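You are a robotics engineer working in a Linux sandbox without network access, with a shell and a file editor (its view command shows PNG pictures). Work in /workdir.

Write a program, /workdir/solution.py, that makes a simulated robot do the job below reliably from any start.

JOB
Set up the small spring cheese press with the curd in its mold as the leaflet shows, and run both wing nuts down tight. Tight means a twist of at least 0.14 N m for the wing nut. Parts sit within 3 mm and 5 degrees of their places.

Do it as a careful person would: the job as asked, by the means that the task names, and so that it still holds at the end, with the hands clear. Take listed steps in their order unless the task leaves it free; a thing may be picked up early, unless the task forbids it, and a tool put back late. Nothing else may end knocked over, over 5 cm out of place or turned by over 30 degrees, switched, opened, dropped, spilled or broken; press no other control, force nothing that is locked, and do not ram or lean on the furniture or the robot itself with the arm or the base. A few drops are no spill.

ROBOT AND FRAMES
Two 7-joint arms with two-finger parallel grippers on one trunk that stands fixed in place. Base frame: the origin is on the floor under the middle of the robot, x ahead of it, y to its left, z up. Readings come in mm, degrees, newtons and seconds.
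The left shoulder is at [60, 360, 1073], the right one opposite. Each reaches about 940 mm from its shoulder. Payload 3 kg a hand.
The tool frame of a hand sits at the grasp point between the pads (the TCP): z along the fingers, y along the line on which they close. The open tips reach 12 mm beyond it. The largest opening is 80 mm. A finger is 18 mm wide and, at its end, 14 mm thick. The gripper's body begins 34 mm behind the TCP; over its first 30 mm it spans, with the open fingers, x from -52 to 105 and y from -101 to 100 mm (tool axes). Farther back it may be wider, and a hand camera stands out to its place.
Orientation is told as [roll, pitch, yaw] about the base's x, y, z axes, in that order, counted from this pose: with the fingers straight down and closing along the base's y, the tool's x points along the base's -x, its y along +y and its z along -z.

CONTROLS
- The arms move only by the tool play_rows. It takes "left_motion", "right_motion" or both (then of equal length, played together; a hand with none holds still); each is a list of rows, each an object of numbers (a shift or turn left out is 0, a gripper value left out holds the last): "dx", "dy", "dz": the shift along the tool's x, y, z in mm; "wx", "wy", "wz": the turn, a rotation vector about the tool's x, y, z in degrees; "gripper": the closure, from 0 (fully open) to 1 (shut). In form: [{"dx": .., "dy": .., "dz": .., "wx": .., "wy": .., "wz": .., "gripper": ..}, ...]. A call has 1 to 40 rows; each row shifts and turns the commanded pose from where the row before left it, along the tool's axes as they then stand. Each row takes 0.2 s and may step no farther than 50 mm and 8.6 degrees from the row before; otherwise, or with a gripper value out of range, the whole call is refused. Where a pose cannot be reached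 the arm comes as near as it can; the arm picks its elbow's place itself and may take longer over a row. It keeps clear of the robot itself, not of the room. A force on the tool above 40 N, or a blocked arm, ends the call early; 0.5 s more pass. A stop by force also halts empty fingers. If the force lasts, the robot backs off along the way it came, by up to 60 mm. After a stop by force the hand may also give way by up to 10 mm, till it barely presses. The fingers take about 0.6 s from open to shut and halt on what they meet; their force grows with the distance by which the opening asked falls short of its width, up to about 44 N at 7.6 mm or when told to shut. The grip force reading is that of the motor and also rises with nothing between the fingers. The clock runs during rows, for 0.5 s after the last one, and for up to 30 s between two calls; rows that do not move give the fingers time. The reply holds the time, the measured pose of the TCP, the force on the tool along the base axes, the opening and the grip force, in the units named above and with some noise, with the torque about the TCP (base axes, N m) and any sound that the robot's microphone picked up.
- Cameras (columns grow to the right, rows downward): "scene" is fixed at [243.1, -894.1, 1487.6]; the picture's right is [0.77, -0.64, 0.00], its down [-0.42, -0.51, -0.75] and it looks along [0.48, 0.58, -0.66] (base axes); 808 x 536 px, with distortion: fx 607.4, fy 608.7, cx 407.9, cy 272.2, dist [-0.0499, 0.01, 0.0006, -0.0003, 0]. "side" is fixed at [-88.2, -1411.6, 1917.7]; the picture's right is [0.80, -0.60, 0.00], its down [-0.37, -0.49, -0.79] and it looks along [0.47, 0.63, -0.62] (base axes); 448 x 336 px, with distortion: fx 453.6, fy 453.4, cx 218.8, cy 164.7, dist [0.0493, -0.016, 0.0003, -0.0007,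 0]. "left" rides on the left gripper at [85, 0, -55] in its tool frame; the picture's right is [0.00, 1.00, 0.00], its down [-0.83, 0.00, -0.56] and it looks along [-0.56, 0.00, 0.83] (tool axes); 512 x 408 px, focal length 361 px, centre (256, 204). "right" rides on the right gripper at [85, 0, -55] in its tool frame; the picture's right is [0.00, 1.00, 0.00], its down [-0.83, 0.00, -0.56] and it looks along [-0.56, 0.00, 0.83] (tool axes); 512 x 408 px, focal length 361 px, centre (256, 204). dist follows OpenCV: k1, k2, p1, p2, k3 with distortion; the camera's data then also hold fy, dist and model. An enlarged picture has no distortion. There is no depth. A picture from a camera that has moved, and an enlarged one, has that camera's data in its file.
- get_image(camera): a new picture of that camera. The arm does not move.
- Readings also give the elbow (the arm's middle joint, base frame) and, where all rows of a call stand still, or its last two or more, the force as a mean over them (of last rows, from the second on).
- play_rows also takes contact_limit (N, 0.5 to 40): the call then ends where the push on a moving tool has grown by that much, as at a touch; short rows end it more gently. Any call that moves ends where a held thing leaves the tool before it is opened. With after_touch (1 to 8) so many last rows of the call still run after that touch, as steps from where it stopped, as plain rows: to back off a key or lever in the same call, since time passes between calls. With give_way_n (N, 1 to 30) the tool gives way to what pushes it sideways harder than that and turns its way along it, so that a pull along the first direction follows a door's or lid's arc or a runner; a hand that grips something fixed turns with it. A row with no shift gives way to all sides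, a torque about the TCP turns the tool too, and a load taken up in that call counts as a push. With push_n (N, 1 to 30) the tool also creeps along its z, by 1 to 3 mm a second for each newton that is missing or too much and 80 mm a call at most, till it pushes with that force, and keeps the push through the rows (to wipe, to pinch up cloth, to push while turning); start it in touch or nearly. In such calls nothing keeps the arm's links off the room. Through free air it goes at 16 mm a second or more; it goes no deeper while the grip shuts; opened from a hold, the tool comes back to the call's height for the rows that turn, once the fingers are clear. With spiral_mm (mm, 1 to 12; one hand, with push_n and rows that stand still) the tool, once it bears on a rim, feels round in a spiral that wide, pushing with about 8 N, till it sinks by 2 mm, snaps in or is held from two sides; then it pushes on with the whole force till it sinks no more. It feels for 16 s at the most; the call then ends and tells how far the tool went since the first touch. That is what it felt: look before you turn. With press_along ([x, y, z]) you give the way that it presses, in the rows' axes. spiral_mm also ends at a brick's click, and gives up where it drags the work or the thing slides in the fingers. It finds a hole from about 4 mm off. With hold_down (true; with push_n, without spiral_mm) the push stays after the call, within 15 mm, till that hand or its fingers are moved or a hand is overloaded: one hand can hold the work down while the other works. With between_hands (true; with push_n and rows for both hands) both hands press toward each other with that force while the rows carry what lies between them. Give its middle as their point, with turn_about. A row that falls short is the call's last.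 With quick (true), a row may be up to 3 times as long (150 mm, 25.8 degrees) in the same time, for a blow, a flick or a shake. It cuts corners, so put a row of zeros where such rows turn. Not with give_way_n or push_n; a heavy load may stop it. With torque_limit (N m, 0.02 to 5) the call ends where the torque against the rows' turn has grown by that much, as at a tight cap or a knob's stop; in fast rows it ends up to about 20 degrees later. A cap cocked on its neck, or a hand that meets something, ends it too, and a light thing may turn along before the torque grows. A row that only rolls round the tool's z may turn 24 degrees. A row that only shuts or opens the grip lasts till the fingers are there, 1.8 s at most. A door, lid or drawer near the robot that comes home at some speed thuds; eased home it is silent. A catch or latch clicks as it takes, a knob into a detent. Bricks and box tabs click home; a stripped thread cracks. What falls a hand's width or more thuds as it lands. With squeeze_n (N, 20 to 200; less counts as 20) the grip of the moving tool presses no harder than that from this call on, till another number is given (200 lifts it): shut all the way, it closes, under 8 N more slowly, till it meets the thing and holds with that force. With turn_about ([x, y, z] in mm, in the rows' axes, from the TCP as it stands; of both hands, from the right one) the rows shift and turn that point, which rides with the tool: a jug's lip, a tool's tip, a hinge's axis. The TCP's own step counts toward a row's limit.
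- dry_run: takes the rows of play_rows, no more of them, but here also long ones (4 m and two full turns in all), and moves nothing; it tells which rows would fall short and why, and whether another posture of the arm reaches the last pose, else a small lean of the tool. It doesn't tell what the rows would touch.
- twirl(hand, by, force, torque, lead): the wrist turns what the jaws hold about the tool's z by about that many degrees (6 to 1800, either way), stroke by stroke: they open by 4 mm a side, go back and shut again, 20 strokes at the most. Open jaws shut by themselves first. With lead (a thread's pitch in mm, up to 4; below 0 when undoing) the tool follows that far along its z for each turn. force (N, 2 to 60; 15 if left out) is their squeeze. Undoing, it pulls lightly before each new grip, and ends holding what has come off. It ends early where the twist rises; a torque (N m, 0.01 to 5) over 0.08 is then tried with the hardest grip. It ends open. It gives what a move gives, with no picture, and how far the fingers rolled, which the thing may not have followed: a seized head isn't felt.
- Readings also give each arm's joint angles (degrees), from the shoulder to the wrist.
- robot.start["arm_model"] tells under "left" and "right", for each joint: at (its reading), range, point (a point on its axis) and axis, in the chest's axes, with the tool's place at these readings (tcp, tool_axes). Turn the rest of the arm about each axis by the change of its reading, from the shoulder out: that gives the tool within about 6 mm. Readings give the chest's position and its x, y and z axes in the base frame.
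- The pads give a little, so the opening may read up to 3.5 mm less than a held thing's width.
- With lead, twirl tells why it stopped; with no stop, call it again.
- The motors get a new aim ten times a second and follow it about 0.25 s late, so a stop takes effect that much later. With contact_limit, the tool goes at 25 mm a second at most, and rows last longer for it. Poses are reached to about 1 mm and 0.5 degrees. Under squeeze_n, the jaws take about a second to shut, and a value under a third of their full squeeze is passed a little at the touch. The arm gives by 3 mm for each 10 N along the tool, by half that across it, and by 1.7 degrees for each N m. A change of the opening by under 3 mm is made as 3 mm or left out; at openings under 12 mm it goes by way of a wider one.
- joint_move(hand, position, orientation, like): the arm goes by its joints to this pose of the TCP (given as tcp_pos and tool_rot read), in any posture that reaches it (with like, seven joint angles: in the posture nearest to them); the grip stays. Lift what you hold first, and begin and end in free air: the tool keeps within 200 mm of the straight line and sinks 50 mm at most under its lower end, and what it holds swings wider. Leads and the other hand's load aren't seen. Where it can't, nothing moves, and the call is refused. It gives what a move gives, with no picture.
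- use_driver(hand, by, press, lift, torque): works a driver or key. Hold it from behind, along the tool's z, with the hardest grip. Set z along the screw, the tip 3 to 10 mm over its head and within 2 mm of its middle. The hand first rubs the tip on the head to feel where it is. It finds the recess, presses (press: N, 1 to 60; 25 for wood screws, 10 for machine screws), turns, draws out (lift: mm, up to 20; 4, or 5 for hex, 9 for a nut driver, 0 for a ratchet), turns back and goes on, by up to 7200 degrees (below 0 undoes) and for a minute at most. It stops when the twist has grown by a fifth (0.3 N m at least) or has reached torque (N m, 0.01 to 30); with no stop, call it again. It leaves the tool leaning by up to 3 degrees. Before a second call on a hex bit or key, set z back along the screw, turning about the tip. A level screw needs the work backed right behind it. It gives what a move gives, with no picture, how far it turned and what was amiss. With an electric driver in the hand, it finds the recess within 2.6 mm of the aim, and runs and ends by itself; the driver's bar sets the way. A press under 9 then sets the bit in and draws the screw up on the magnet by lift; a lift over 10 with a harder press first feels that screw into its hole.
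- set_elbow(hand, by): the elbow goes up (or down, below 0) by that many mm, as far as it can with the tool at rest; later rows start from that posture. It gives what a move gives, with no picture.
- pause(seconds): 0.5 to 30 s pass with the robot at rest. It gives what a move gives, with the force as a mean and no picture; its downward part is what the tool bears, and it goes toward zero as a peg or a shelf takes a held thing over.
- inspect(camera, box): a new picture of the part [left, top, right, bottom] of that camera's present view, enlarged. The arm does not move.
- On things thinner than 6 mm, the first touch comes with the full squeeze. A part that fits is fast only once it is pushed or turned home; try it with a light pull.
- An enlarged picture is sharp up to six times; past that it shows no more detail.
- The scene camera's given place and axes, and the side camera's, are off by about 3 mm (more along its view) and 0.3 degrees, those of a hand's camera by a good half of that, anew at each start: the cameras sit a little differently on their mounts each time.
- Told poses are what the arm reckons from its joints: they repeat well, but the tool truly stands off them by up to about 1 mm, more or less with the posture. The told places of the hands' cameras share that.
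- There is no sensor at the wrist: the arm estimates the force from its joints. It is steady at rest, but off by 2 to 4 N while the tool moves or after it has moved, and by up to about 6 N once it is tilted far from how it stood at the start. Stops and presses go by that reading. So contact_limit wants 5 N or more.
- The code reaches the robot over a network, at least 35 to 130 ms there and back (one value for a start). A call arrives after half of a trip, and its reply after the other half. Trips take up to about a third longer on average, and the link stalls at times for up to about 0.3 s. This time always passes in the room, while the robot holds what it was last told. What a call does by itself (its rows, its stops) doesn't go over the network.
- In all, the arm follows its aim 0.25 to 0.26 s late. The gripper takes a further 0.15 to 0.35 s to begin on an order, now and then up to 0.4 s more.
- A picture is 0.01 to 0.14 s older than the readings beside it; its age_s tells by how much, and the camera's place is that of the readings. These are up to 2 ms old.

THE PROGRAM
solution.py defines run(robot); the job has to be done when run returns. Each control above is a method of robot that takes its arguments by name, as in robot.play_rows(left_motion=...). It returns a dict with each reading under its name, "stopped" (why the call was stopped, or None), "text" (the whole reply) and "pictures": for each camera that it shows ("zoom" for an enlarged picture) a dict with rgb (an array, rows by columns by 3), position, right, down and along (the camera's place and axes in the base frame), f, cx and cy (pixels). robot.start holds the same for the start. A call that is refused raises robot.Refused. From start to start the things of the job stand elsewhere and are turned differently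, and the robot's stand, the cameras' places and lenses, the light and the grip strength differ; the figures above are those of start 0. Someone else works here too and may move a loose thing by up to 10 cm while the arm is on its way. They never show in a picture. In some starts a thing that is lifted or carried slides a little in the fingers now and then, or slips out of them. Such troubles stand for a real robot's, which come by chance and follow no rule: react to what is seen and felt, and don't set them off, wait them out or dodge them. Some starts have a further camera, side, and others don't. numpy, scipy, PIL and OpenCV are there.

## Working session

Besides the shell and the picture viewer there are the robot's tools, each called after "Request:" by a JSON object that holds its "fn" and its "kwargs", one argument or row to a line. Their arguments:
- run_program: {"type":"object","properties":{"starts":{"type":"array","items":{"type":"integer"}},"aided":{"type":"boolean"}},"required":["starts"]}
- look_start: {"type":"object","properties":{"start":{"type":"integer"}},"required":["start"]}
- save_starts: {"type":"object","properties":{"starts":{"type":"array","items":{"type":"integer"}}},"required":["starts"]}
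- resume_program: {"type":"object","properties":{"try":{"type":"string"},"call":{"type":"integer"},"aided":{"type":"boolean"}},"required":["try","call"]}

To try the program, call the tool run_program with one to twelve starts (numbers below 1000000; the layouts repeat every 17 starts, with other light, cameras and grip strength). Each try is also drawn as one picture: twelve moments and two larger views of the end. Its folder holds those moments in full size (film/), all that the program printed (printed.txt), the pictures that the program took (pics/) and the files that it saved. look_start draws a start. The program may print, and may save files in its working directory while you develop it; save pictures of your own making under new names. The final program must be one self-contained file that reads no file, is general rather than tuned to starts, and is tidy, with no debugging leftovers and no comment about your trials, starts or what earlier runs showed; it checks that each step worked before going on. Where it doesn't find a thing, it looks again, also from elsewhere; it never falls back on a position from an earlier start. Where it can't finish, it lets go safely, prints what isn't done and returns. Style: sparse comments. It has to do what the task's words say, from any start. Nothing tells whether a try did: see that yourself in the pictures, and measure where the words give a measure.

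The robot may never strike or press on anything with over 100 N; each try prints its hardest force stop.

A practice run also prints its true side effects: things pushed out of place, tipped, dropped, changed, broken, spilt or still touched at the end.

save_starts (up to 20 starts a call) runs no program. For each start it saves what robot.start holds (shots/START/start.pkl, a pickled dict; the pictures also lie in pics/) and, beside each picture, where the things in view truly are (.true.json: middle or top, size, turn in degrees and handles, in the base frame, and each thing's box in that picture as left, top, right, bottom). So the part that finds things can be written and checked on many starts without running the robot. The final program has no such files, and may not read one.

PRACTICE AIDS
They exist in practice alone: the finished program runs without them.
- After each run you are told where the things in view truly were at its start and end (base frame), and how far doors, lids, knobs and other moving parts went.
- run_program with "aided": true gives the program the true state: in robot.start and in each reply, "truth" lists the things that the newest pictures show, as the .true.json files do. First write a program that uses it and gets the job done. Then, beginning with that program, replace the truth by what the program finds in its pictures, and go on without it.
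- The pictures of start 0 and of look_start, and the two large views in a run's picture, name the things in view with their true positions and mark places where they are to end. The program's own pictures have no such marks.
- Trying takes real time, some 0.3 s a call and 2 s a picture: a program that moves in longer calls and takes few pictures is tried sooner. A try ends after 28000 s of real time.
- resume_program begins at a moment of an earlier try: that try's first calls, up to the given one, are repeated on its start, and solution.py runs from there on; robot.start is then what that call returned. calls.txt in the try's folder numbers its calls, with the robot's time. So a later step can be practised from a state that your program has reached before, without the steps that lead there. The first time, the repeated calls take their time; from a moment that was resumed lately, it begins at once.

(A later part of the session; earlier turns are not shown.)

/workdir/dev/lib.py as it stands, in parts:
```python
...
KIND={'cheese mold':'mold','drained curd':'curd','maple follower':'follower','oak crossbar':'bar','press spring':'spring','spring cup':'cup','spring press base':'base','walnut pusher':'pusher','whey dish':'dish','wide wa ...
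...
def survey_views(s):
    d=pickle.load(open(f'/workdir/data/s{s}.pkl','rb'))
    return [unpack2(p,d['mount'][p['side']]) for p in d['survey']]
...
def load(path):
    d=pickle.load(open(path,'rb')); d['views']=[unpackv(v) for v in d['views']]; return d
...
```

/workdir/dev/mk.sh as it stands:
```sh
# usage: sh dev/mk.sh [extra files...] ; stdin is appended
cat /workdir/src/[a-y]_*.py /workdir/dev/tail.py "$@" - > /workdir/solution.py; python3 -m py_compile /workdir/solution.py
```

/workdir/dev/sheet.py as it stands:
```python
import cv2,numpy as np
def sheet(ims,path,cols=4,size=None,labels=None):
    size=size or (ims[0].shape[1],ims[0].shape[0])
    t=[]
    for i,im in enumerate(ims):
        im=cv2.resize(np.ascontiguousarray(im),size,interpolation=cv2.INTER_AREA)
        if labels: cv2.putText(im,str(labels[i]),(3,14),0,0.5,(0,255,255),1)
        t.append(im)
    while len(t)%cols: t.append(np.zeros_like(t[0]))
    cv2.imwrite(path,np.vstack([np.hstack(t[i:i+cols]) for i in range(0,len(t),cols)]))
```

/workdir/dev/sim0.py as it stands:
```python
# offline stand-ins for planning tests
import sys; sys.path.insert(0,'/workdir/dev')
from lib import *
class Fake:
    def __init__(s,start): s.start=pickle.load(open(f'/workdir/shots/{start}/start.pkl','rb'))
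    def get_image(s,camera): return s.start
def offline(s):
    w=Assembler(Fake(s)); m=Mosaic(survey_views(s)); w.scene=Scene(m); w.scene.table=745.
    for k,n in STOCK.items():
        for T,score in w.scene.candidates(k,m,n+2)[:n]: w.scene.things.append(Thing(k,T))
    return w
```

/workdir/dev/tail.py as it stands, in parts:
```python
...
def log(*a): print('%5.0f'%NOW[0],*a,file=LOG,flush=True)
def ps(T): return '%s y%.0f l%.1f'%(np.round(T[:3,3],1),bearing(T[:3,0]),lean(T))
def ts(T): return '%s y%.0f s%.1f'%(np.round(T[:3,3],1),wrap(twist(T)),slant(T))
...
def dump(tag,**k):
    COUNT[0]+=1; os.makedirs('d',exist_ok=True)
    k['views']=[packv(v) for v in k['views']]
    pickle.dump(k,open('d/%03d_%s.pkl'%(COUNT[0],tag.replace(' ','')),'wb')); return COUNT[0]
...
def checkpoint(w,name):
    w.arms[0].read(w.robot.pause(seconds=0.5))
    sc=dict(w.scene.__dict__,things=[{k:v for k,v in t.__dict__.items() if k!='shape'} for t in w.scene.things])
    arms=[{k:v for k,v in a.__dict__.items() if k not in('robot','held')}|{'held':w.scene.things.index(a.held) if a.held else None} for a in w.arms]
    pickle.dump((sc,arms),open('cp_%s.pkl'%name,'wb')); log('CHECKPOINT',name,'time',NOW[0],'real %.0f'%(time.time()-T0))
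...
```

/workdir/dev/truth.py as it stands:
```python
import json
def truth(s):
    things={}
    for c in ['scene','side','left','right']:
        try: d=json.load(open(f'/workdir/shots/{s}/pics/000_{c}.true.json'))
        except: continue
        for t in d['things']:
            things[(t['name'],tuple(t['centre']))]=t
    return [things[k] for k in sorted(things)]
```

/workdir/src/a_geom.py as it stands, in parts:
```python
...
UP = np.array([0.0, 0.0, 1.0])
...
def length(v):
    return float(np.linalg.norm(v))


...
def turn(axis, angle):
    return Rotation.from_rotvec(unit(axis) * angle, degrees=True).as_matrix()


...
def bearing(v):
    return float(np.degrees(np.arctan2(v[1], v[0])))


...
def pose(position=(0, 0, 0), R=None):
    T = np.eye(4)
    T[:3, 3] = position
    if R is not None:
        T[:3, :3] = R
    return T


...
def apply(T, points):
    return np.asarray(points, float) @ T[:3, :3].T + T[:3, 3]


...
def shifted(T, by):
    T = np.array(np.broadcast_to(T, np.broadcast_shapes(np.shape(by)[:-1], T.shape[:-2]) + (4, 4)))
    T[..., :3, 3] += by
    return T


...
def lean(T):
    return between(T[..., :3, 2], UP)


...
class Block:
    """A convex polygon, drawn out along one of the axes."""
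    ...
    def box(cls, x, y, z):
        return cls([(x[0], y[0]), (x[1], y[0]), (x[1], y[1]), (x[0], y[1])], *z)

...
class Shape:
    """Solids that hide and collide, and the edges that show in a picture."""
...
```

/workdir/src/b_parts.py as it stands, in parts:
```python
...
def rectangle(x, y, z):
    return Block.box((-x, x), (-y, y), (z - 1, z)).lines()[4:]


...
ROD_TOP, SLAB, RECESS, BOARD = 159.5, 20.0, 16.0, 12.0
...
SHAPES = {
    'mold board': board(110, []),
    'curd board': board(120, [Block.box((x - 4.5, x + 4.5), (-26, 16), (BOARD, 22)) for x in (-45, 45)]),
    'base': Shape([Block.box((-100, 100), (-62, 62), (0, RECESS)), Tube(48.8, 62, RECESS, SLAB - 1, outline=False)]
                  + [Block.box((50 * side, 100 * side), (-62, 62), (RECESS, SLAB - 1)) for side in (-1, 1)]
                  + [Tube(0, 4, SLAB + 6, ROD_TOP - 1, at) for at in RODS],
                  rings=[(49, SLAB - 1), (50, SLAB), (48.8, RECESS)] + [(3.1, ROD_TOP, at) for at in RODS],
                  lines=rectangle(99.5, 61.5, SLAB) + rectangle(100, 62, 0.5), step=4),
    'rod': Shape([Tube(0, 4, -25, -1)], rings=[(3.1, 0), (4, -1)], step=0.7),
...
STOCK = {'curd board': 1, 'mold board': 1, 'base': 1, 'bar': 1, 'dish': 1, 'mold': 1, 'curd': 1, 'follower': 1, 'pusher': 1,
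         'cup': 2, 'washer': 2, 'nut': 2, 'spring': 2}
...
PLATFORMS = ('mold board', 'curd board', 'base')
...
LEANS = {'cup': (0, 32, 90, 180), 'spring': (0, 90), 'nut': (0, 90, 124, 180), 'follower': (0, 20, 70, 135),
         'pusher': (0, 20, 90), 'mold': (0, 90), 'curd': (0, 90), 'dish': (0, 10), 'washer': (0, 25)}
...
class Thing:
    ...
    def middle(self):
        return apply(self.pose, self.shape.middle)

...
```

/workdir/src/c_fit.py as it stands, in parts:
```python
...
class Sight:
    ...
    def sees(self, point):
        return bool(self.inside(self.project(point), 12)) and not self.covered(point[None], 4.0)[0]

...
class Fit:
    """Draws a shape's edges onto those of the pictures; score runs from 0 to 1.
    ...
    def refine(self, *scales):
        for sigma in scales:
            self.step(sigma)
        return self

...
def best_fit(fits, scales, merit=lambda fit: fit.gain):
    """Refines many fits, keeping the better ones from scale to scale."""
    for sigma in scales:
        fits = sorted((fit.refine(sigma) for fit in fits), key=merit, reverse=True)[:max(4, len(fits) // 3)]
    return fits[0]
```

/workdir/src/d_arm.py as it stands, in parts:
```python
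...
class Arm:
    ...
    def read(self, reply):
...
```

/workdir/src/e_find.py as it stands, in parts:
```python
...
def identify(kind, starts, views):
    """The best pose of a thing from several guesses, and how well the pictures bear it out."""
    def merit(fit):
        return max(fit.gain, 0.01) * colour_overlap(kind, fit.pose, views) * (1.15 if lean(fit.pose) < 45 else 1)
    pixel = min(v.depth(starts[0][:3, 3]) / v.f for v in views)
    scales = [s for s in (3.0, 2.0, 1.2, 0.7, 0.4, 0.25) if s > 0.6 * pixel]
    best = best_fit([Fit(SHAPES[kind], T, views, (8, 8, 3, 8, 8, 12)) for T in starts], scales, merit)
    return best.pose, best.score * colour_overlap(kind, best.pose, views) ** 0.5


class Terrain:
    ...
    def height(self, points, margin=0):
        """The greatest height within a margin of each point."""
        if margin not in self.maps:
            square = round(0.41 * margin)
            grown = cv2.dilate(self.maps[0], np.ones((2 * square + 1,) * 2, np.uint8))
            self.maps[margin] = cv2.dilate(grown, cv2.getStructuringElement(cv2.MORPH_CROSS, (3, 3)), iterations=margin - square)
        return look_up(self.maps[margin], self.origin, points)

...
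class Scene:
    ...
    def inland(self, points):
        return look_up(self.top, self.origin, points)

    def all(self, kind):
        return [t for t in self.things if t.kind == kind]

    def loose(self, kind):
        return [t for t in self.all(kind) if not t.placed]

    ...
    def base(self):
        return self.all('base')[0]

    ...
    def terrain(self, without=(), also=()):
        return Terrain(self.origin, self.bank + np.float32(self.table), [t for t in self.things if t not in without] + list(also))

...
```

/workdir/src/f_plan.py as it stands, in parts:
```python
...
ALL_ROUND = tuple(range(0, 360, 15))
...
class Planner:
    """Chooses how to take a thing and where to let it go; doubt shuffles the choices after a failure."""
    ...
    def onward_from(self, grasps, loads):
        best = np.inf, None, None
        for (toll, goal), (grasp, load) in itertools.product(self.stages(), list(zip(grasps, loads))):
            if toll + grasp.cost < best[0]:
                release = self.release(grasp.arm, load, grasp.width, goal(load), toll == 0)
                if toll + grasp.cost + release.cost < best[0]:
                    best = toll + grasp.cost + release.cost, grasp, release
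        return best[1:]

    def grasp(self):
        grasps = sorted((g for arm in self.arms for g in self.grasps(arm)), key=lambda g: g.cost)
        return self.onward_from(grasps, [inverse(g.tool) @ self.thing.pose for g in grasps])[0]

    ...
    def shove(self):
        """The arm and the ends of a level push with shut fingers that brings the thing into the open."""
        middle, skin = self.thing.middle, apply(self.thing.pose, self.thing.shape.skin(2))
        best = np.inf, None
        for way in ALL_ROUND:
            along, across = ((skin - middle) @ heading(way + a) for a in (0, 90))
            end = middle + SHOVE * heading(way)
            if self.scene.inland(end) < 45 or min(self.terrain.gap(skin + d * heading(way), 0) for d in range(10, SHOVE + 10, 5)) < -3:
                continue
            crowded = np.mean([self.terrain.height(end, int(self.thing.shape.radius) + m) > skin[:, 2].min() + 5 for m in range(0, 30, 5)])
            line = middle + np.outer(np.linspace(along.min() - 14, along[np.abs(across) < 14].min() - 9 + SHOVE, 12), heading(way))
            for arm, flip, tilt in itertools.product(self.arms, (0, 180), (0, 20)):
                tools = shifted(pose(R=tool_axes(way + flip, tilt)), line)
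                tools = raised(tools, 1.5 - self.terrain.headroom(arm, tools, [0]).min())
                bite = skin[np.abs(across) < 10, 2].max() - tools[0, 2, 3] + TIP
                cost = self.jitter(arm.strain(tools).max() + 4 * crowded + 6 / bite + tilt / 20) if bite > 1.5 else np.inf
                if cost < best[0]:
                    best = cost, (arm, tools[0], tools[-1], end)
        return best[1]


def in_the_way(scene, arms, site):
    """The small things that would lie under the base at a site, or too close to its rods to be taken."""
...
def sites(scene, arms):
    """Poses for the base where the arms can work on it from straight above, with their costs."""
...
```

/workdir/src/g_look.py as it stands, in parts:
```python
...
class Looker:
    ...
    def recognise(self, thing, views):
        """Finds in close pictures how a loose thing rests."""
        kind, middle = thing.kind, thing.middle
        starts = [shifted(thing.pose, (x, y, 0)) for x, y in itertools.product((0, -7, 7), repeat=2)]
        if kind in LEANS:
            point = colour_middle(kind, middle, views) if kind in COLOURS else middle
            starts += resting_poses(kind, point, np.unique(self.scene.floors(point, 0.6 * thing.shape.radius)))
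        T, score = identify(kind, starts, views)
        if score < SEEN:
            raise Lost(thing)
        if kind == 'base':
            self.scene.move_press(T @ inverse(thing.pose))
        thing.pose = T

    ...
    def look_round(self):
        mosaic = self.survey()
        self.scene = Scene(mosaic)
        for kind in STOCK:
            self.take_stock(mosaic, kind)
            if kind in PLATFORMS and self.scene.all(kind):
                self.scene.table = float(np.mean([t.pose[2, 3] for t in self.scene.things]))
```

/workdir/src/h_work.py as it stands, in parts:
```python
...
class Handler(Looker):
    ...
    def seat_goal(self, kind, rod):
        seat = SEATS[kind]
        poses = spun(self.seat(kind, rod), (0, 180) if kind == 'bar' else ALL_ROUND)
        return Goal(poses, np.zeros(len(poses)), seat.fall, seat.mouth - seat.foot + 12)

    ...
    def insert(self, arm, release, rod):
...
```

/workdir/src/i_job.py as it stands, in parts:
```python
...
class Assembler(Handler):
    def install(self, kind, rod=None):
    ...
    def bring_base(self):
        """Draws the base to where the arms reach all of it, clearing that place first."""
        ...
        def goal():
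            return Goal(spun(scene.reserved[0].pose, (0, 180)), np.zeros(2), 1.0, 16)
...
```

View /tmp/show.png

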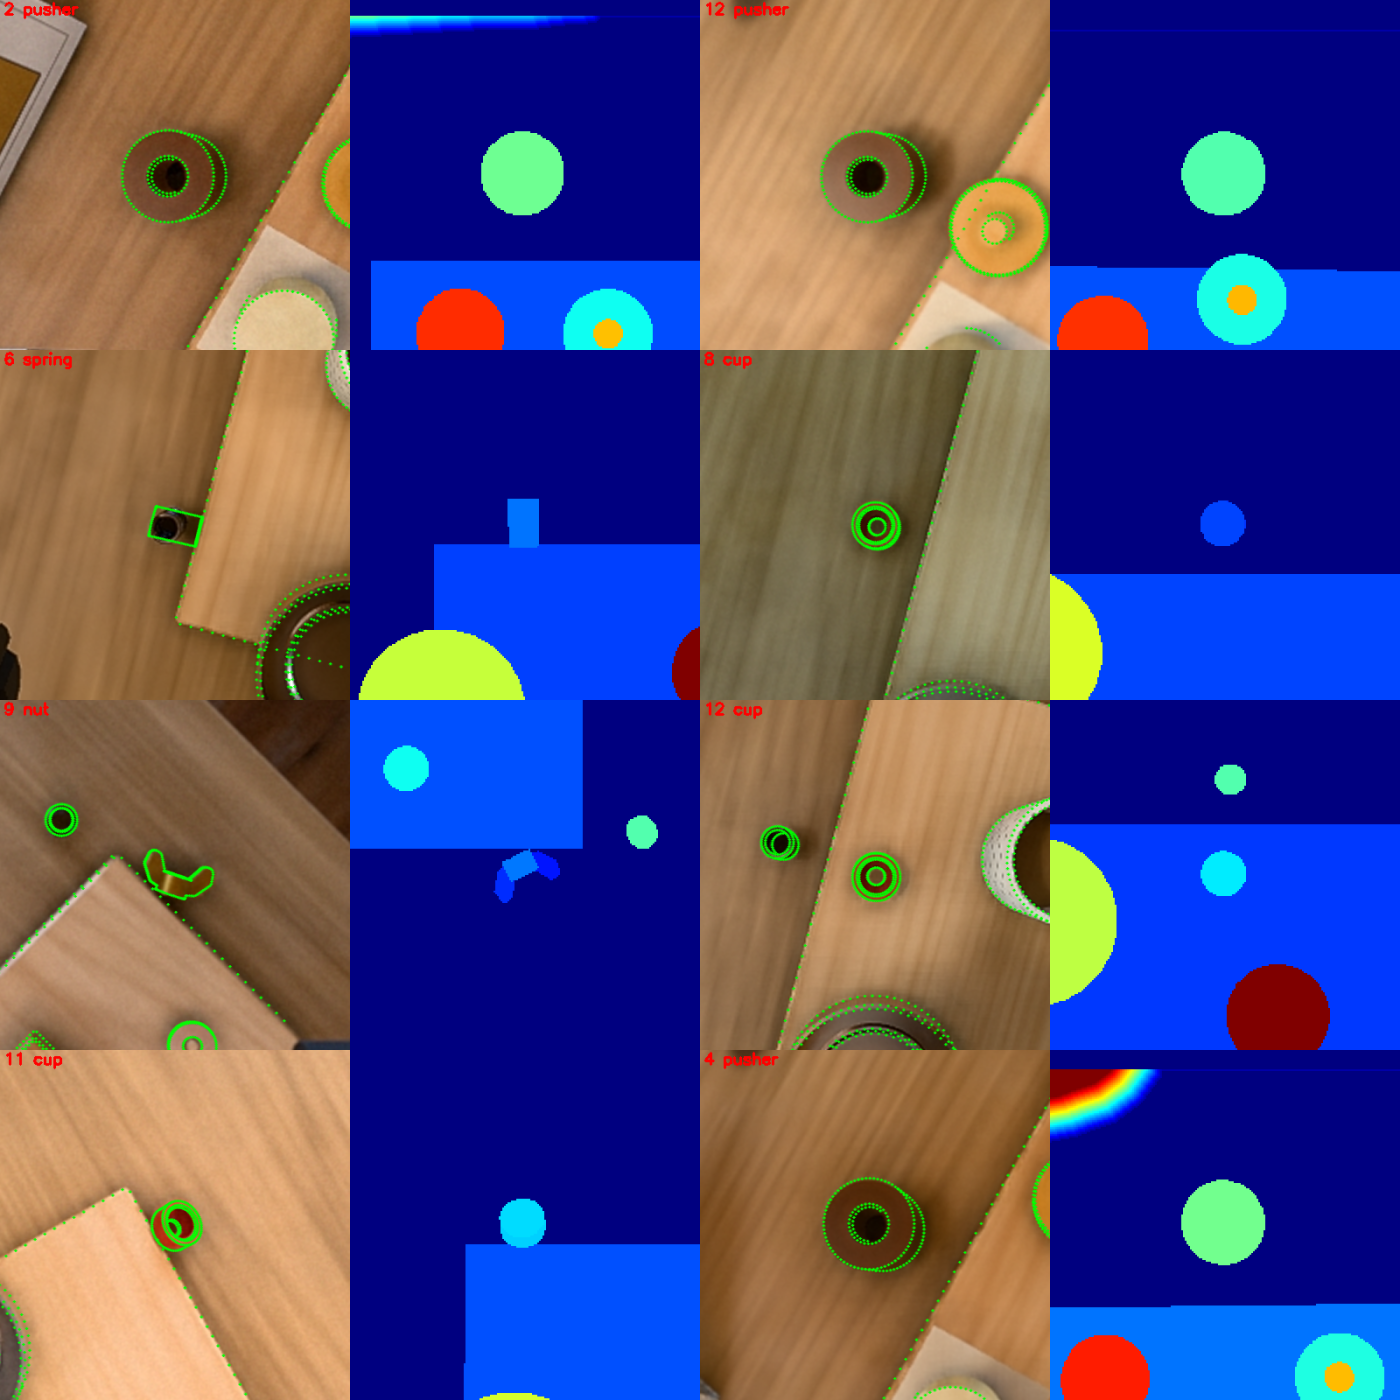

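```bash
cd /workdir; python3 - <<'EOF'
p='src/f_plan.py'; s=open(p).read()
s=s.replace("if self.scene.inland(end) < 45 or min(","if self.scene.inland(end) < 30 or min(")
s=s.replace("""            line = middle + np.outer(np.linspace(along""","""            crowded += max(1 - self.scene.inland(end) / 70, 0)
            line = middle + np.outer(np.linspace(along""")
open(p,'w').write(s)
EOF
cat > /tmp/v.py <<'EOF'
import sys,time; sys.path.insert(0,'/workdir/dev')
from sim0 import *
import multiprocessing as mp
def job(s):
    w=offline(s); out=[]; sc=w.scene
    poses,costs=sites(sc,w.arms); site=Thing('base',poses[costs.argmin()]); sc.reserved=[site]
    way=list(in_the_way(sc,w.arms,site))
    out.append('%d site %s cost %.1f way %s'%(s,ps(site.pose),costs.min(),[t.kind for t in way]))
    def check(t,goal):
        t0=time.time(); p=Planner(sc,w.arms,t,goal); g=p.grasp()
        if not g or g.cost>3:
            r=p.shove() if not g else None
            out.append('   %s %s l%.0f cost %s shove %s'%(t.kind,t.middle.round(),lean(t.pose),g and round(g.cost,1),r and (r[0].side,r[3].round())))
    for t in way: check(t,None); sc.things.remove(t)
    sc.base.pose=site.pose; sc.reserved=[]
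    for k in ('dish','mold','curd','follower','pusher','bar','cup','spring','washer','nut'):
        for i,t in enumerate(sc.loose(k)):
            rod=i if STOCK[k]==2 else None
            try: goal=w.seat_goal(k,rod)
            except IndexError: continue
            check(t,goal); t.pose=goal.poses[0]; t.placed=True
    return out
with mp.Pool(2) as P:
    for o in P.imap(job,range(17)):
        for l in o: print(l,flush=True)
EOF
time OMP_NUM_THREADS=1 python3 /tmp/v.py
```

```text
0 site [ 669.1 -140.2  745. ] y0 l0.0 cost 1.8 way ['nut']
1 site [ 658.6 -122.4  745. ] y90 l0.0 cost 0.4 way ['nut']
   nut [ 629. -554.  755.] l87 cost None shove ('right', array([ 618., -592.,  755.]))
2 site [ 649.1 -140.4  745. ] y90 l0.0 cost 2.3 way ['nut']
3 site [ 688.4 -180.2  745. ] y0 l0.0 cost 2.6 way ['nut']
   pusher [ 924. -519.  759.] l1 cost 3.4 shove None
4 site [ 631.3 -160.5  745. ] y90 l0.0 cost 1.0 way ['nut']
   nut [640. -17. 754.] l97 cost None shove ('left', array([606., -37., 754.]))
   pusher [ 933. -461.  761.] l1 cost 3.3 shove None
   cup [ 792. -617.  756.] l89 cost None shove ('right', array([ 782., -655.,  756.]))
5 site [ 639.4 -161.6  745. ] y90 l0.0 cost 1.3 way ['nut']
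   pusher [ 934. -483.  762.] l2 cost 3.7 shove None
   nut [ 752. -609.  754.] l88 cost None shove ('right', array([ 732., -643.,  754.]))
6 site [ 677.8 -121.7  745. ] y0 l0.0 cost 1.4 way ['nut']
7 site [ 649.5 -128.2  745. ] y75 l0.0 cost 0.3 way ['nut']
   nut [ 631. -444.  754.] l88 cost None shove ('right', array([ 592., -433.,  754.]))
8 site [ 638.3 -179.2  745. ] y90 l0.0 cost 1.9 way ['nut']
   cup [900.  89. 752.] l2 cost 4.5 shove None
9 site [ 638.7 -161.7  745. ] y90 l0.0 cost 1.2 way ['nut']
   pusher [ 922. -539.  758.] l1 cost 3.5 shove None
   nut [ 625. -563.  752.] l86 cost None shove None
10 site [ 708.  -169.7  745. ] y165 l0.0 cost 2.3 way ['nut']
   nut [686. -56. 751.] l96 cost None shove ('left', array([675., -95., 751.]))
11 site [ 648.1 -141.5  745. ] y90 l0.0 cost 0.7 way ['nut']
   nut [727. -10. 753.] l124 cost None shove ('left', array([707., -44., 753.]))
   nut [ 733. -562.  754.] l128 cost None shove ('right', array([ 705., -590.,  754.]))
12 site [ 647.5 -141.3  745. ] y90 l0.0 cost 0.8 way ['nut']
   pusher [ 938. -417.  759.] l0 cost 3.3 shove None
   nut [ 636. -509.  754.] l86 cost None shove ('right', array([ 598., -498.,  754.]))
13 site [ 639.  -160.4  745. ] y90 l0.0 cost 2.7 way ['nut']
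   pusher [ 926. -483.  759.] l1 cost 3.1 shove None
14 site [ 659.8 -110.9  745. ] y90 l0.0 cost 0.3 way ['nut']
15 site [ 637.4 -159.2  745. ] y90 l0.0 cost 2.6 way ['nut']
   follower [ 922. -422.  761.] l1 cost 4.1 shove None
16 site [ 638.2 -149.8  745. ] y90 l0.0 cost 0.9 way ['nut']
   nut [668.  -6. 754.] l85 cost None shove ('left', array([648., -41., 754.]))
real	3m52.038s
user	7m14.154s
sys	0m6.185s
```

```bash
cd /workdir; python3 - <<'EOF'
p='src/f_plan.py'; s=open(p).read()
s=s.replace("""        best = np.inf, None
        for way in ALL_ROUND:""","""        skin[:, 2] = np.maximum(skin[:, 2], self.terrain.height(skin[skin[:, 2].argmin()]))
        best = np.inf, None
        for way in ALL_ROUND:""")
open(p,'w').write(s)
EOF
cat > /tmp/v3.py <<'EOF'
import sys,time; sys.path.insert(0,'/workdir/dev')
from sim0 import *
w=offline(9); t=min(w.scene.all('nut'),key=lambda t:t.middle[1]); print(ps(t.pose))
p=Planner(w.scene,w.arms,t,None); r=p.shove(); print(r and (r[0].side,ts(r[1]),r[3]))
skin=apply(t.pose,t.shape.skin(2)); print(skin[:,2].min(),skin[:,2].max(),[ps(b.pose) for b in w.scene.things[:2]])
EOF
python3 /tmp/v3.py
cat > dev/run_all.py <<'EOF'
def run(robot):
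    w=Assembler(robot)
    try:
        w.look_round(); checkpoint(w,'look')
        w.bring_base(); checkpoint(w,'base')
        for k in ('dish','mold','curd','follower','pusher','bar'):
            log('==',k); w.install(k); checkpoint(w,k)
        for k in ('cup','spring','washer'):
            for r in (0,1):
                log('==',k,r); w.install(k,r); checkpoint(w,k+str(r))
    except Exception: log(traceback.format_exc())
    print('real %.0f'%(time.time()-T0))
EOF
sh dev/mk.sh < dev/run_all.py
```

```text
[ 634.5 -558.   751.6] y-64 l86.2
None
743.2971226607343 760.7498065244573 ['[ 759.5 -465.5  745. ] y-90 l0.4', '[760.   83.  745.5] y-90 l0.2']
```

```bash
cd /workdir; cat > /tmp/v4.py <<'EOF'
import sys,time; sys.path.insert(0,'/workdir/dev')
from sim0 import *
import multiprocessing as mp
def job(s):
    w=offline(s); return [(t.kind,t.pose) for t in w.scene.things]
with mp.Pool(2) as P: R=P.map(job,range(17))
pickle.dump(R,open('data/offline.pkl','wb'))
E=collections.defaultdict(list)
for s,r in enumerate(R):
    for k,T in r:
        mid=apply(T,SHAPES[k].middle)
        tr=[q for q in truth(s) if KIND.get(q['name'])==k]
        if not tr: continue
        q=min(tr,key=lambda q:length(np.array(q['centre'])[:2]-mid[:2]))
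        if q.get('tilt',0)>3 or lean(T)>20: continue
        E[k].append((s,*(mid[:2]-q['centre'][:2]),T[2,3]-q['foot_top_z'][0],lean(T)))
for k,e in E.items():
    e=np.array(e); print(k,len(e),'mean',e[:,1:].mean(0),'sd',e[:,1:].std(0), 'z',e[:,3].round(0).astype(int))
EOF
time OMP_NUM_THREADS=1 python3 /tmp/v4.py; python3 -c "
import sys; sys.path.insert(0,'dev')
from truth import truth
for t in truth(0): print(t['name'],t['size'],t['foot_top_z'])"
```

```text
mold board 15 mean [-0.02 -0.05 -0.28  0.25] sd [0.5  1.03 0.58 0.12] z [-2  0  0 -1  0  0  0 -1  0 -1 -1  0  0  0  0]
base 17 mean [-0.14  0.26  3.54  0.23] sd [0.67 0.6  0.72 0.14] z [5 3 4 5 4 4 4 4 3 3 4 4 3 4 3 2 3]
bar 17 mean [-0.23  0.41  2.11  0.95] sd [0.83 0.71 0.76 0.54] z [2 1 2 2 4 2 3 1 2 1 3 2 1 3 2 2 1]
dish 15 mean [-0.4   0.03  1.32  1.53] sd [0.66 0.82 1.06 0.88] z [ 1  2  2  2  1  2  1  3  3  1  2  1  0  0 -1]
mold 17 mean [-0.15  0.1   1.4   0.28] sd [0.46 0.89 0.6  0.19] z [0 1 2 1 1 2 1 2 1 1 1 2 0 2 3 2 1]
curd 17 mean [ 0.33 -0.42  0.71  2.78] sd [1.01 0.8  0.61 0.5 ] z [1 0 0 1 1 1 2 0 0 1 1 1 0 1 2 0 1]
follower 15 mean [-0.1   0.21  1.72  0.96] sd [0.97 0.85 0.91 0.57] z [2 1 2 2 2 2 3 1 1 3 2 3 1 1 0]
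pusher 16 mean [ 0.01 -0.13 -0.17  0.98] sd [1.02 1.08 1.18 0.81] z [ 0 -1  0 -1  1  2  1 -2 -2  1 -2 -1 -1  0  0  2]
cup 28 mean [-0.04  0.16  1.15  2.75] sd [0.72 0.85 1.33 2.62] z [-1  0  0  1  1  1  3  0  1  0  3  0  2  1  0  3  0  1  3  0  4  1  1  2  2  0  3  0]
washer 34 mean [0.02 0.03 0.87 3.89] sd [0.68 0.73 0.93 2.12] z [ 3 -1  2  0  1  1  1  0 -1  1  1  1  1  0  1  1  0  1  0  2  2  0  2  0  0  2  1  1  0  2  1  1 -1  3]
spring 25 mean [0.09 0.02 1.66 2.02] sd [0.92 0.85 1.16 1.17] z [ 0  0  3  1  3  4  2  1  2  1  2  0  1  1  1  3  2  4 -1  2  3  1  2  2  1]
nut 1 mean [-1.01 -0.81  1.39  4.64] sd [0. 0. 0. 0.] z [1]
cheese mold [59.0, 58.0, 60.0] [757.0, 817.0]
cheese mold board [260.0, 220.0, 26.0] [745.0, 771.0]
drained curd [50.0, 50.0, 42.0] [757.0, 799.0]
maple follower [51.0, 50.0, 32.0] [745.0, 777.0]
oak crossbar [192.0, 32.0, 14.0] [767.0, 781.0]
press spring [17.0, 17.0, 28.0] [745.0, 773.0]
press spring [17.0, 17.0, 28.0] [757.0, 785.0]
spring cup [25.0, 25.0, 11.0] [757.0, 768.0]
spring cup [25.0, 25.0, 11.0] [757.0, 768.0]
spring press base [200.0, 124.0, 160.0] [745.0, 904.0]
walnut pusher [47.0, 47.0, 30.0] [757.0, 787.0]
whey dish [96.0, 96.0, 22.0] [757.0, 779.0]
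wide washer [25.0, 25.0, 2.0] [765.0, 767.0]
wide washer [25.0, 25.0, 2.0] [765.0, 767.0]
wing nut [39.0, 17.0, 21.0] [745.0, 762.0]
wing nut [39.0, 17.0, 21.0] [737.0, 772.0]
real	2m38.290s
user	4m56.048s
sys	0m5.373s
```

```bash
cd /workdir; ls runs/013_start9 runs/013_start9/d 2>/dev/null | tr '\n' ' '; cat > /tmp/v5.py <<'EOF'
import sys,time; sys.path.insert(0,'/workdir/dev')
from lib import *
R=pickle.load(open('data/offline.pkl','rb'))
solids=SHAPES['base'].solids
def sub(rings=(),lines=()): return Shape([Block.box((-100,100),(-62,62),(0,16))],rings,lines,step=3)
for s in (0,1,2,3,5,8):
    T=[T for k,T in R[s] if k=='base'][0]; T=pose(np.r_[T[:2,3],745],turn(UP,bearing(T[:3,0])))
    vs=sorted((v for v in survey_views(s) if v.sees(T[:3,3])),key=lambda v:length((v.eye-T[:3,3])[:2]))[:5]
    def scan(make,xs,ys):
        M=np.array([[Fit(make(a,b),T,vs,(0.5,0.5,0.01,0.01,0.01,0.3),0.3).refine(0.5).score for b in ys] for a in xs])
        i,j=np.unravel_index(M.argmax(),M.shape); return round(xs[i],1),round(ys[j],1),round(M.max(),2)
    print(s,'top',scan(lambda z,d:sub(lines=rectangle(100+d,62+d,z)),np.arange(18,28,1.),np.arange(-2,1.1,.5)),
      'recess',scan(lambda z,r:sub([(r,z)]),np.arange(16.1,28,1.),np.arange(47,52,.5)))
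EOF
OMP_NUM_THREADS=1 python3 /tmp/v5.py
```

```text
runs/013_start9: calls.txt d film film.png log.txt pics printed.txt solution.py  runs/013_start9/d: 001_rec_nut.pkl 002_rec_nut.pkl 003_rec_spring.pkl 004_rec_spring.pkl 005_rec_base.pkl 006_rec_bar.pkl 007_rec_dish.pkl 008_rec_mold.pkl 009_rec_curd.pkl 010_rec_follower.pkl 011_rec_pusher.pkl 012_rec_cup.pkl 013_rec_cup.pkl 014_rec_washer.pkl 015_rec_washer.pkl 0 top (np.float64(23.0), np.float64(0.0), np.float64(0.74)) recess (np.float64(21.1), np.float64(49.5), np.float64(0.44))
1 top (np.float64(20.0), np.float64(0.5), np.float64(0.7)) recess (np.float64(18.1), np.float64(49.5), np.float64(0.54))
2 top (np.float64(22.0), np.float64(0.0), np.float64(0.71)) recess (np.float64(23.1), np.float64(49.0), np.float64(0.47))
3 top (np.float64(23.0), np.float64(0.0), np.float64(0.72)) recess (np.float64(20.1), np.float64(50.0), np.float64(0.44))
5 top (np.float64(24.0), np.float64(-0.5), np.float64(0.69)) recess (np.float64(24.1), np.float64(49.0), np.float64(0.56))
8 top (np.float64(22.0), np.float64(0.0), np.float64(0.73)) recess (np.float64(20.1), np.float64(49.5), np.float64(0.51))
```

```bash
cd /workdir; cat > /tmp/v6.py <<'EOF'
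import sys,time; sys.path.insert(0,'/workdir/dev')
from lib import *
d=pickle.load(open('runs/013_start9/d/005_rec_base.pkl','rb')); print(d.keys(), d['views'][0].keys())
d=load('runs/013_start9/d/005_rec_base.pkl'); T=d['pose']; print(ps(T)); vs=d['views']
T=pose(np.r_[T[:2,3],745],turn(UP,bearing(T[:3,0])))
def sub(rings=(),lines=(),h=16): return Shape([Block.box((-100,100),(-62,62),(0,h))],rings,lines,step=2)
def scan(make,xs,ys):
    M=np.array([[Fit(make(a,b),T,vs,(0.5,0.5,0.01,0.01,0.01,0.3),0.2).refine(0.35).score for b in ys] for a in xs])
    i,j=np.unravel_index(M.argmax(),M.shape); print(np.c_[xs,M]); return round(xs[i],1),round(ys[j],1),round(M.max(),2)
print(scan(lambda z,d:sub(lines=rectangle(100+d,62+d,z)),np.arange(20,27,1.),np.arange(-2,1.1,.5)))
print(scan(lambda z,r:sub([(r,z)]),np.arange(16.1,27,1.),np.arange(47.5,52,.5)))
print([v.eye-T[:3,3] for v in vs])
cv2.imwrite('/tmp/show.png',np.hstack([cv2.resize(v.rgb[...,::-1],None,fx=1.7,fy=1.7,interpolation=cv2.INTER_CUBIC) for v in vs]))
EOF
python3 /tmp/v6.py
```

```text
dict_keys(['kind', 'before', 'pose', 'score', 'views', 'things', 'table']) dict_keys(['png', 'camera', 'f', 'centre', 'covers'])
[ 827.4 -213.9  748.4] y-30 l0.2
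[[20.    0.07  0.05  0.07  0.1   0.32  0.44  0.57]
 [21.    0.07  0.05  0.1   0.3   0.39  0.45  0.53]
 [22.    0.07  0.1   0.32  0.33  0.43  0.48  0.4 ]
 [23.    0.08  0.31  0.34  0.41  0.41  0.36  0.28]
 [24.    0.24  0.36  0.38  0.4   0.32  0.17  0.2 ]
 [25.    0.33  0.38  0.41  0.34  0.15  0.15  0.16]
 [26.    0.4   0.4   0.34  0.18  0.11  0.11  0.16]]
(np.float64(20.0), np.float64(1.0), np.float64(0.57))
[[16.1   0.14  0.17  0.26  0.31  0.22  0.21  0.25  0.29  0.21]
 [17.1   0.16  0.17  0.27  0.27  0.24  0.26  0.35  0.28  0.18]
 [18.1   0.19  0.21  0.25  0.22  0.29  0.35  0.36  0.21  0.21]
 [19.1   0.18  0.23  0.21  0.26  0.35  0.39  0.31  0.22  0.18]
 [20.1   0.16  0.23  0.22  0.32  0.41  0.41  0.24  0.21  0.16]
 [21.1   0.16  0.21  0.28  0.36  0.41  0.37  0.18  0.19  0.16]
 [22.1   0.14  0.24  0.3   0.39  0.38  0.29  0.18  0.18  0.15]
 [23.1   0.16  0.26  0.32  0.37  0.33  0.23  0.19  0.17  0.11]
 [24.1   0.23  0.26  0.32  0.3   0.27  0.21  0.21  0.15  0.13]
 [25.1   0.22  0.27  0.27  0.24  0.22  0.21  0.2   0.14  0.15]
 [26.1   0.22  0.24  0.25  0.18  0.19  0.18  0.17  0.14  0.14]]
(np.float64(20.1), np.float64(49.5), np.float64(0.41))
[array([-68.89, -70.35, 357.48]), array([ 28.51,  98.85, 357.38])]
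```

View /tmp/show.png

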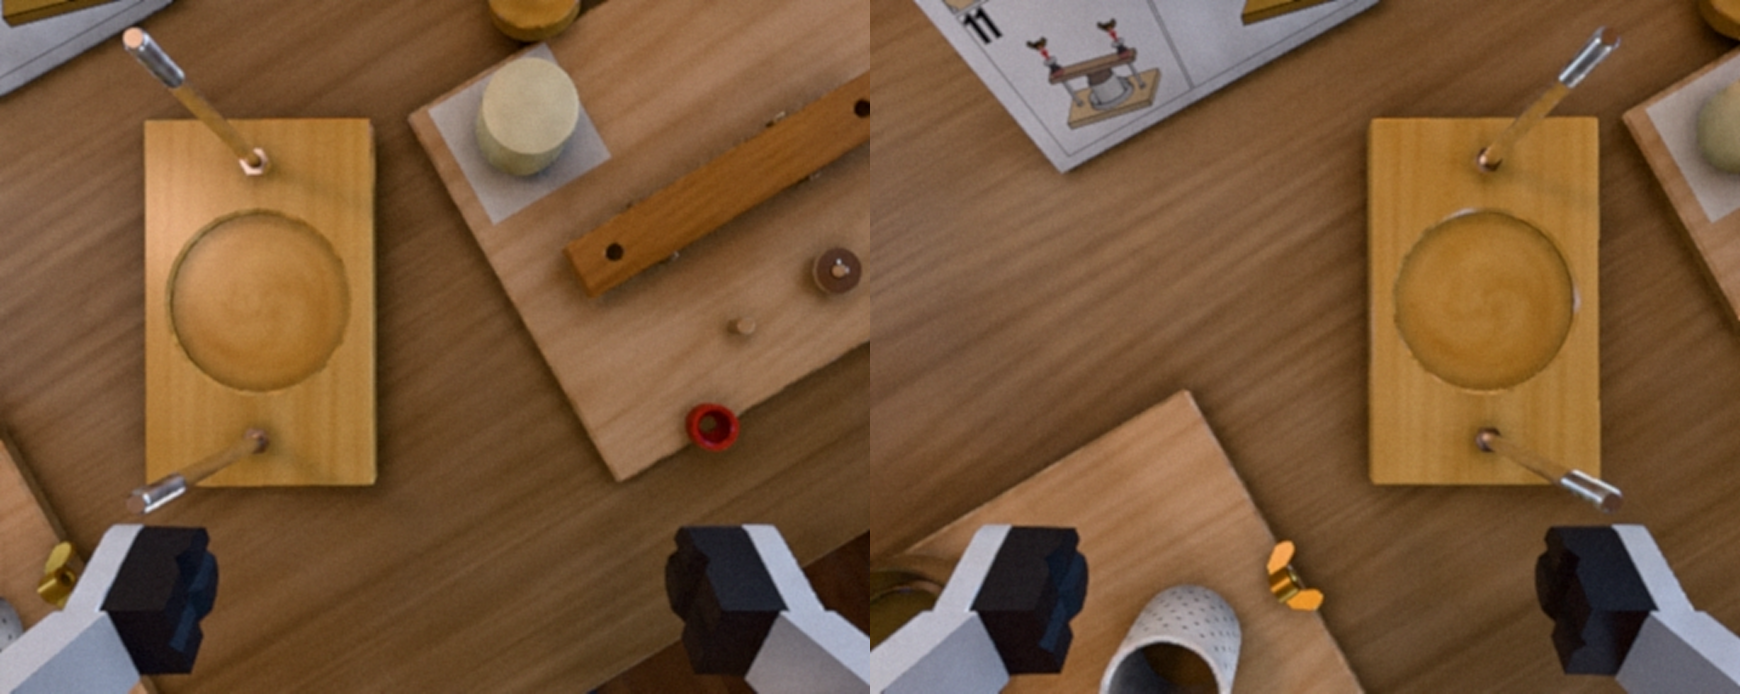

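```bash
cd /workdir; python3 - <<'EOF'
p='src/b_parts.py'; s=open(p).read()
s=s.replace("lines=rectangle(99.5, 61.5, SLAB) + rectangle(100, 62, 0.5), step=4)","lines=rectangle(100.5, 62.5, SLAB) + rectangle(100, 62, 0.5), step=4)")
open(p,'w').write(s)
p='src/e_find.py'; s=open(p).read()
s=s.replace("""    best = best_fit([Fit(SHAPES[kind], T, views, (8, 8, 3, 8, 8, 12)) for T in starts], scales, merit)""",
"""    loose = (8, 8, 0.02 if kind == 'base' else 3, 0.001, 0.001, 12) if kind in PLATFORMS else (8, 8, 3, 8, 8, 12)
    best = best_fit([Fit(SHAPES[kind], T, views, loose) for T in starts], scales, merit)""")
open(p,'w').write(s)
p='src/g_look.py'; s=open(p).read()
s=s.replace("""            if kind in PLATFORMS and self.scene.all(kind):
                self.scene.table = float(np.mean([t.pose[2, 3] for t in self.scene.things]))
""","""            if kind == 'mold board' and self.scene.things:
                self.scene.table = float(np.mean([t.pose[2, 3] for t in self.scene.things]))
""")
s=s.replace("""        starts = [shifted(thing.pose, (x, y, 0)) for x, y in itertools.product((0, -7, 7), repeat=2)]
        if kind in LEANS:""","""        guess = self.scene.on_table(thing.pose) if kind == 'base' else thing.pose
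        starts = [shifted(guess, (x, y, 0)) for x, y in itertools.product((0, -7, 7), repeat=2)]
        if kind in LEANS:""")
open(p,'w').write(s)
p='src/e_find.py'; s=open(p).read()
s=s.replace("""    def all(self, kind):""","""    def on_table(self, T):
        return pose(np.r_[T[:2, 3], self.table], turn(UP, bearing(T[:3, 0])))

    def all(self, kind):""")
open(p,'w').write(s)
EOF
sh dev/mk.sh < dev/run_all.py
```

```text
(no output)
```

Request:
{"fn": "run_program", "kwargs": {
  "starts": [0,14,2]
}}

```text
start 0: the program ran to its end; ended at 1041 s after 931 calls; force stops 1, the hardest at 40 N; side effects: none; picture: runs/015_start0/film.png
truly, at the start (base frame, mm): spring press base middle [811.0, -206.0, 825.0], turned -97.0 degrees; whey dish middle [860.0, 161.0, 768.0], turned 178.0 degrees; cheese mold middle [747.0, 54.0, 787.0], turned 94.0 degrees; drained curd middle [839.0, -385.0, 778.0], turned -90.0 degrees; maple follower middle [926.0, -537.0, 761.0], turned 36.0 degrees; walnut pusher middle [839.0, -550.0, 772.0], turned -90.0 degrees; oak crossbar middle [755.0, -465.0, 774.0], turned -90.0 degrees; spring cup middle [643.0, 162.0, 762.0], turned -107.0 degrees; press spring middle [718.0, 171.0, 771.0], turned -9.0 degrees; wide washer middle [675.0, 74.0, 766.0], turned -91.0 degrees; spring cup middle [644.0, -376.0, 762.0], turned 163.0 degrees; press spring middle [627.0, -553.0, 759.0], turned -134.0 degrees; wide washer middle [685.0, -495.0, 766.0], turned -90.0 degrees; wing nut middle [701.0, -33.0, 755.0], turned -156.0 degrees; wing nut middle [654.0, -640.0, 753.0], turned 124.0 degrees; cheese mold board middle [751.0, 102.0, 758.0], turned -91.0 degrees
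truly, at the end (base frame, mm): spring press base middle [729.0, -152.0, 825.0], turned -30.0 degrees; whey dish middle [730.0, -152.0, 772.0], turned -11.0 degrees; cheese mold middle [730.0, -151.0, 795.0], turned 48.0 degrees; drained curd middle [827.0, -398.0, 778.0], turned -92.0 degrees; maple follower middle [926.0, -537.0, 761.0], turned 36.0 degrees; walnut pusher middle [839.0, -550.0, 772.0], turned -90.0 degrees; oak crossbar middle [755.0, -465.0, 774.0], turned -90.0 degrees; press spring middle [718.0, 171.0, 771.0], turned -9.0 degrees; wide washer middle [675.0, 74.0, 766.0], turned -91.0 degrees; spring cup middle [644.0, -376.0, 762.0], turned 163.0 degrees; press spring middle [627.0, -553.0, 759.0], turned -134.0 degrees; wide washer middle [685.0, -495.0, 766.0], turned -90.0 degrees; wing nut middle [598.0, -80.0, 755.0], turned -156.0 degrees; wing nut middle [654.0, -640.0, 753.0], turned 124.0 degrees; curd board middle [760.0, -465.0, 758.0], turned -90.0 degrees; spring press leaflet middle [1053.0, -202.0, 878.0], turned -98.0 degrees
trying again: the jaws did not close on the nut as they should
trying again: the nut is not where it was
trying again: the jaws did not close on the nut as they should
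trying again: the nut is not where it was
trying again: stopped in row 3 (right hand): the held thing left the tool; the commanded pose is now the measured one
trying again: the nut is not where it was
trying again: stopped in row 9 (left hand): the held thing left the tool; the commanded pose is now the measured one
trying again: stopped in row 3 (right hand): the held thing left the tool; the commanded pose is now the measured one
trying again: the curd does not show in the hand
trying again: the curd does not show in the hand
trying again: the curd does not show in the hand
trying again: the curd does not show in the hand
trying again: the curd does not show in the hand
trying again: the curd does not show in the hand
trying again: the curd does not show in the hand
real 1023

start 14: the program ran to its end; ended at 545 s after 500 calls; force stops 0; side effects: none; picture: runs/015_start14/film.png
truly, at the start (base frame, mm): spring press base middle [797.0, -135.0, 825.0], turned 21.0 degrees; whey dish middle [904.0, 112.0, 763.0], turned 129.0 degrees; cheese mold middle [762.0, 72.0, 787.0], turned 115.0 degrees; drained curd middle [923.0, -320.0, 766.0], turned -115.0 degrees; maple follower middle [820.0, -381.0, 773.0], turned -20.0 degrees; walnut pusher middle [910.0, -482.0, 760.0], turned 25.0 degrees; oak crossbar middle [755.0, -415.0, 774.0], turned -90.0 degrees; spring cup middle [658.0, 168.0, 762.0], turned -116.0 degrees; press spring middle [630.0, 260.0, 759.0], turned -40.0 degrees; wide washer middle [685.0, 105.0, 766.0], turned -90.0 degrees; spring cup middle [705.0, -347.0, 762.0], turned 153.0 degrees; press spring middle [683.0, -558.0, 759.0], turned -63.0 degrees; wide washer middle [685.0, -445.0, 766.0], turned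 -90.0 degrees; wing nut middle [696.0, 51.0, 765.0], turned 89.0 degrees; wing nut middle [620.0, -385.0, 755.0], turned 84.0 degrees; cheese mold board middle [760.0, 135.0, 758.0], turned -90.0 degrees
truly, at the end (base frame, mm): spring press base middle [673.0, -75.0, 830.0], turned -82.0 degrees; whey dish middle [674.0, -71.0, 777.0], turned 115.0 degrees; cheese mold middle [762.0, 92.0, 787.0], turned 113.0 degrees; drained curd middle [923.0, -320.0, 766.0], turned -115.0 degrees; maple follower middle [820.0, -381.0, 773.0], turned -20.0 degrees; walnut pusher middle [910.0, -482.0, 760.0], turned 25.0 degrees; oak crossbar middle [755.0, -415.0, 774.0], turned -90.0 degrees; spring cup middle [661.0, 191.0, 762.0], turned -118.0 degrees; press spring middle [630.0, 260.0, 759.0], turned -40.0 degrees; wide washer middle [686.0, 128.0, 766.0], turned -92.0 degrees; spring cup middle [705.0, -347.0, 762.0], turned 153.0 degrees; press spring middle [683.0, -558.0, 759.0], turned -63.0 degrees; wide washer middle [685.0, -445.0, 766.0], turned -90.0 degrees; wing nut middle [703.0, 232.0, 765.0], turned 118.0 degrees; wing nut middle [620.0, -385.0, 755.0], turned 84.0 degrees; cheese mold board middle [762.0, 156.0, 758.0], turned -92.0 degrees
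trying again: the hand fell short of its aim
trying again: the base is not where it was
trying again: the dish is not where it was
real 551

start 2: the program ran to its end; ended at 554 s after 478 calls; force stops 0; side effects: none; picture: runs/015_start2/film.png
truly, at the start (base frame, mm): spring press base middle [864.0, -122.0, 825.0], turned -3.0 degrees; whey dish middle [841.0, 180.0, 768.0], turned 98.0 degrees; cheese mold middle [791.0, 50.0, 787.0], turned -72.0 degrees; drained curd middle [839.0, -385.0, 778.0], turned -90.0 degrees; maple follower middle [839.0, -470.0, 773.0], turned -90.0 degrees; walnut pusher middle [931.0, -421.0, 760.0], turned -154.0 degrees; oak crossbar middle [755.0, -465.0, 774.0], turned -90.0 degrees; spring cup middle [688.0, 175.0, 762.0], turned -85.0 degrees; press spring middle [629.0, 197.0, 759.0], turned -108.0 degrees; wide washer middle [699.0, 74.0, 766.0], turned -92.0 degrees; spring cup middle [707.0, -397.0, 762.0], turned 105.0 degrees; press spring middle [626.0, -416.0, 759.0], turned 121.0 degrees; wide washer middle [685.0, -495.0, 766.0], turned -90.0 degrees; wing nut middle [666.0, -78.0, 753.0], turned 86.0 degrees; wing nut middle [702.0, -624.0, 753.0], turned 65.0 degrees; cheese mold board middle [775.0, 101.0, 758.0], turned -92.0 degrees
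truly, at the end (base frame, mm): spring press base middle [653.0, -142.0, 825.0], turned 87.0 degrees; whey dish middle [653.0, -143.0, 772.0], turned 52.0 degrees; cheese mold middle [653.0, -144.0, 795.0], turned 134.0 degrees; drained curd middle [839.0, -385.0, 778.0], turned -90.0 degrees; maple follower middle [839.0, -470.0, 773.0], turned -90.0 degrees; walnut pusher middle [931.0, -421.0, 760.0], turned -154.0 degrees; oak crossbar middle [755.0, -465.0, 774.0], turned -90.0 degrees; spring cup middle [688.0, 175.0, 762.0], turned -85.0 degrees; wide washer middle [699.0, 74.0, 766.0], turned -92.0 degrees; spring cup middle [707.0, -397.0, 762.0], turned 105.0 degrees; press spring middle [626.0, -416.0, 759.0], turned 121.0 degrees; wide washer middle [685.0, -495.0, 766.0], turned -90.0 degrees; wing nut middle [737.0, -287.0, 755.0], turned 30.0 degrees; wing nut middle [702.0, -624.0, 753.0], turned 65.0 degrees; cheese mold board middle [775.0, 101.0, 758.0], turned -92.0 degrees; curd board middle [760.0, -465.0, 758.0], turned -90.0 degrees
trying again: the mold does not sit right
trying again: the mold does not sit right
trying again: the mold does not sit right
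trying again: the mold does not go in
trying again: the mold does not go in
trying again: the mold does not go in
trying again: the mold does not sit right
real 611
```

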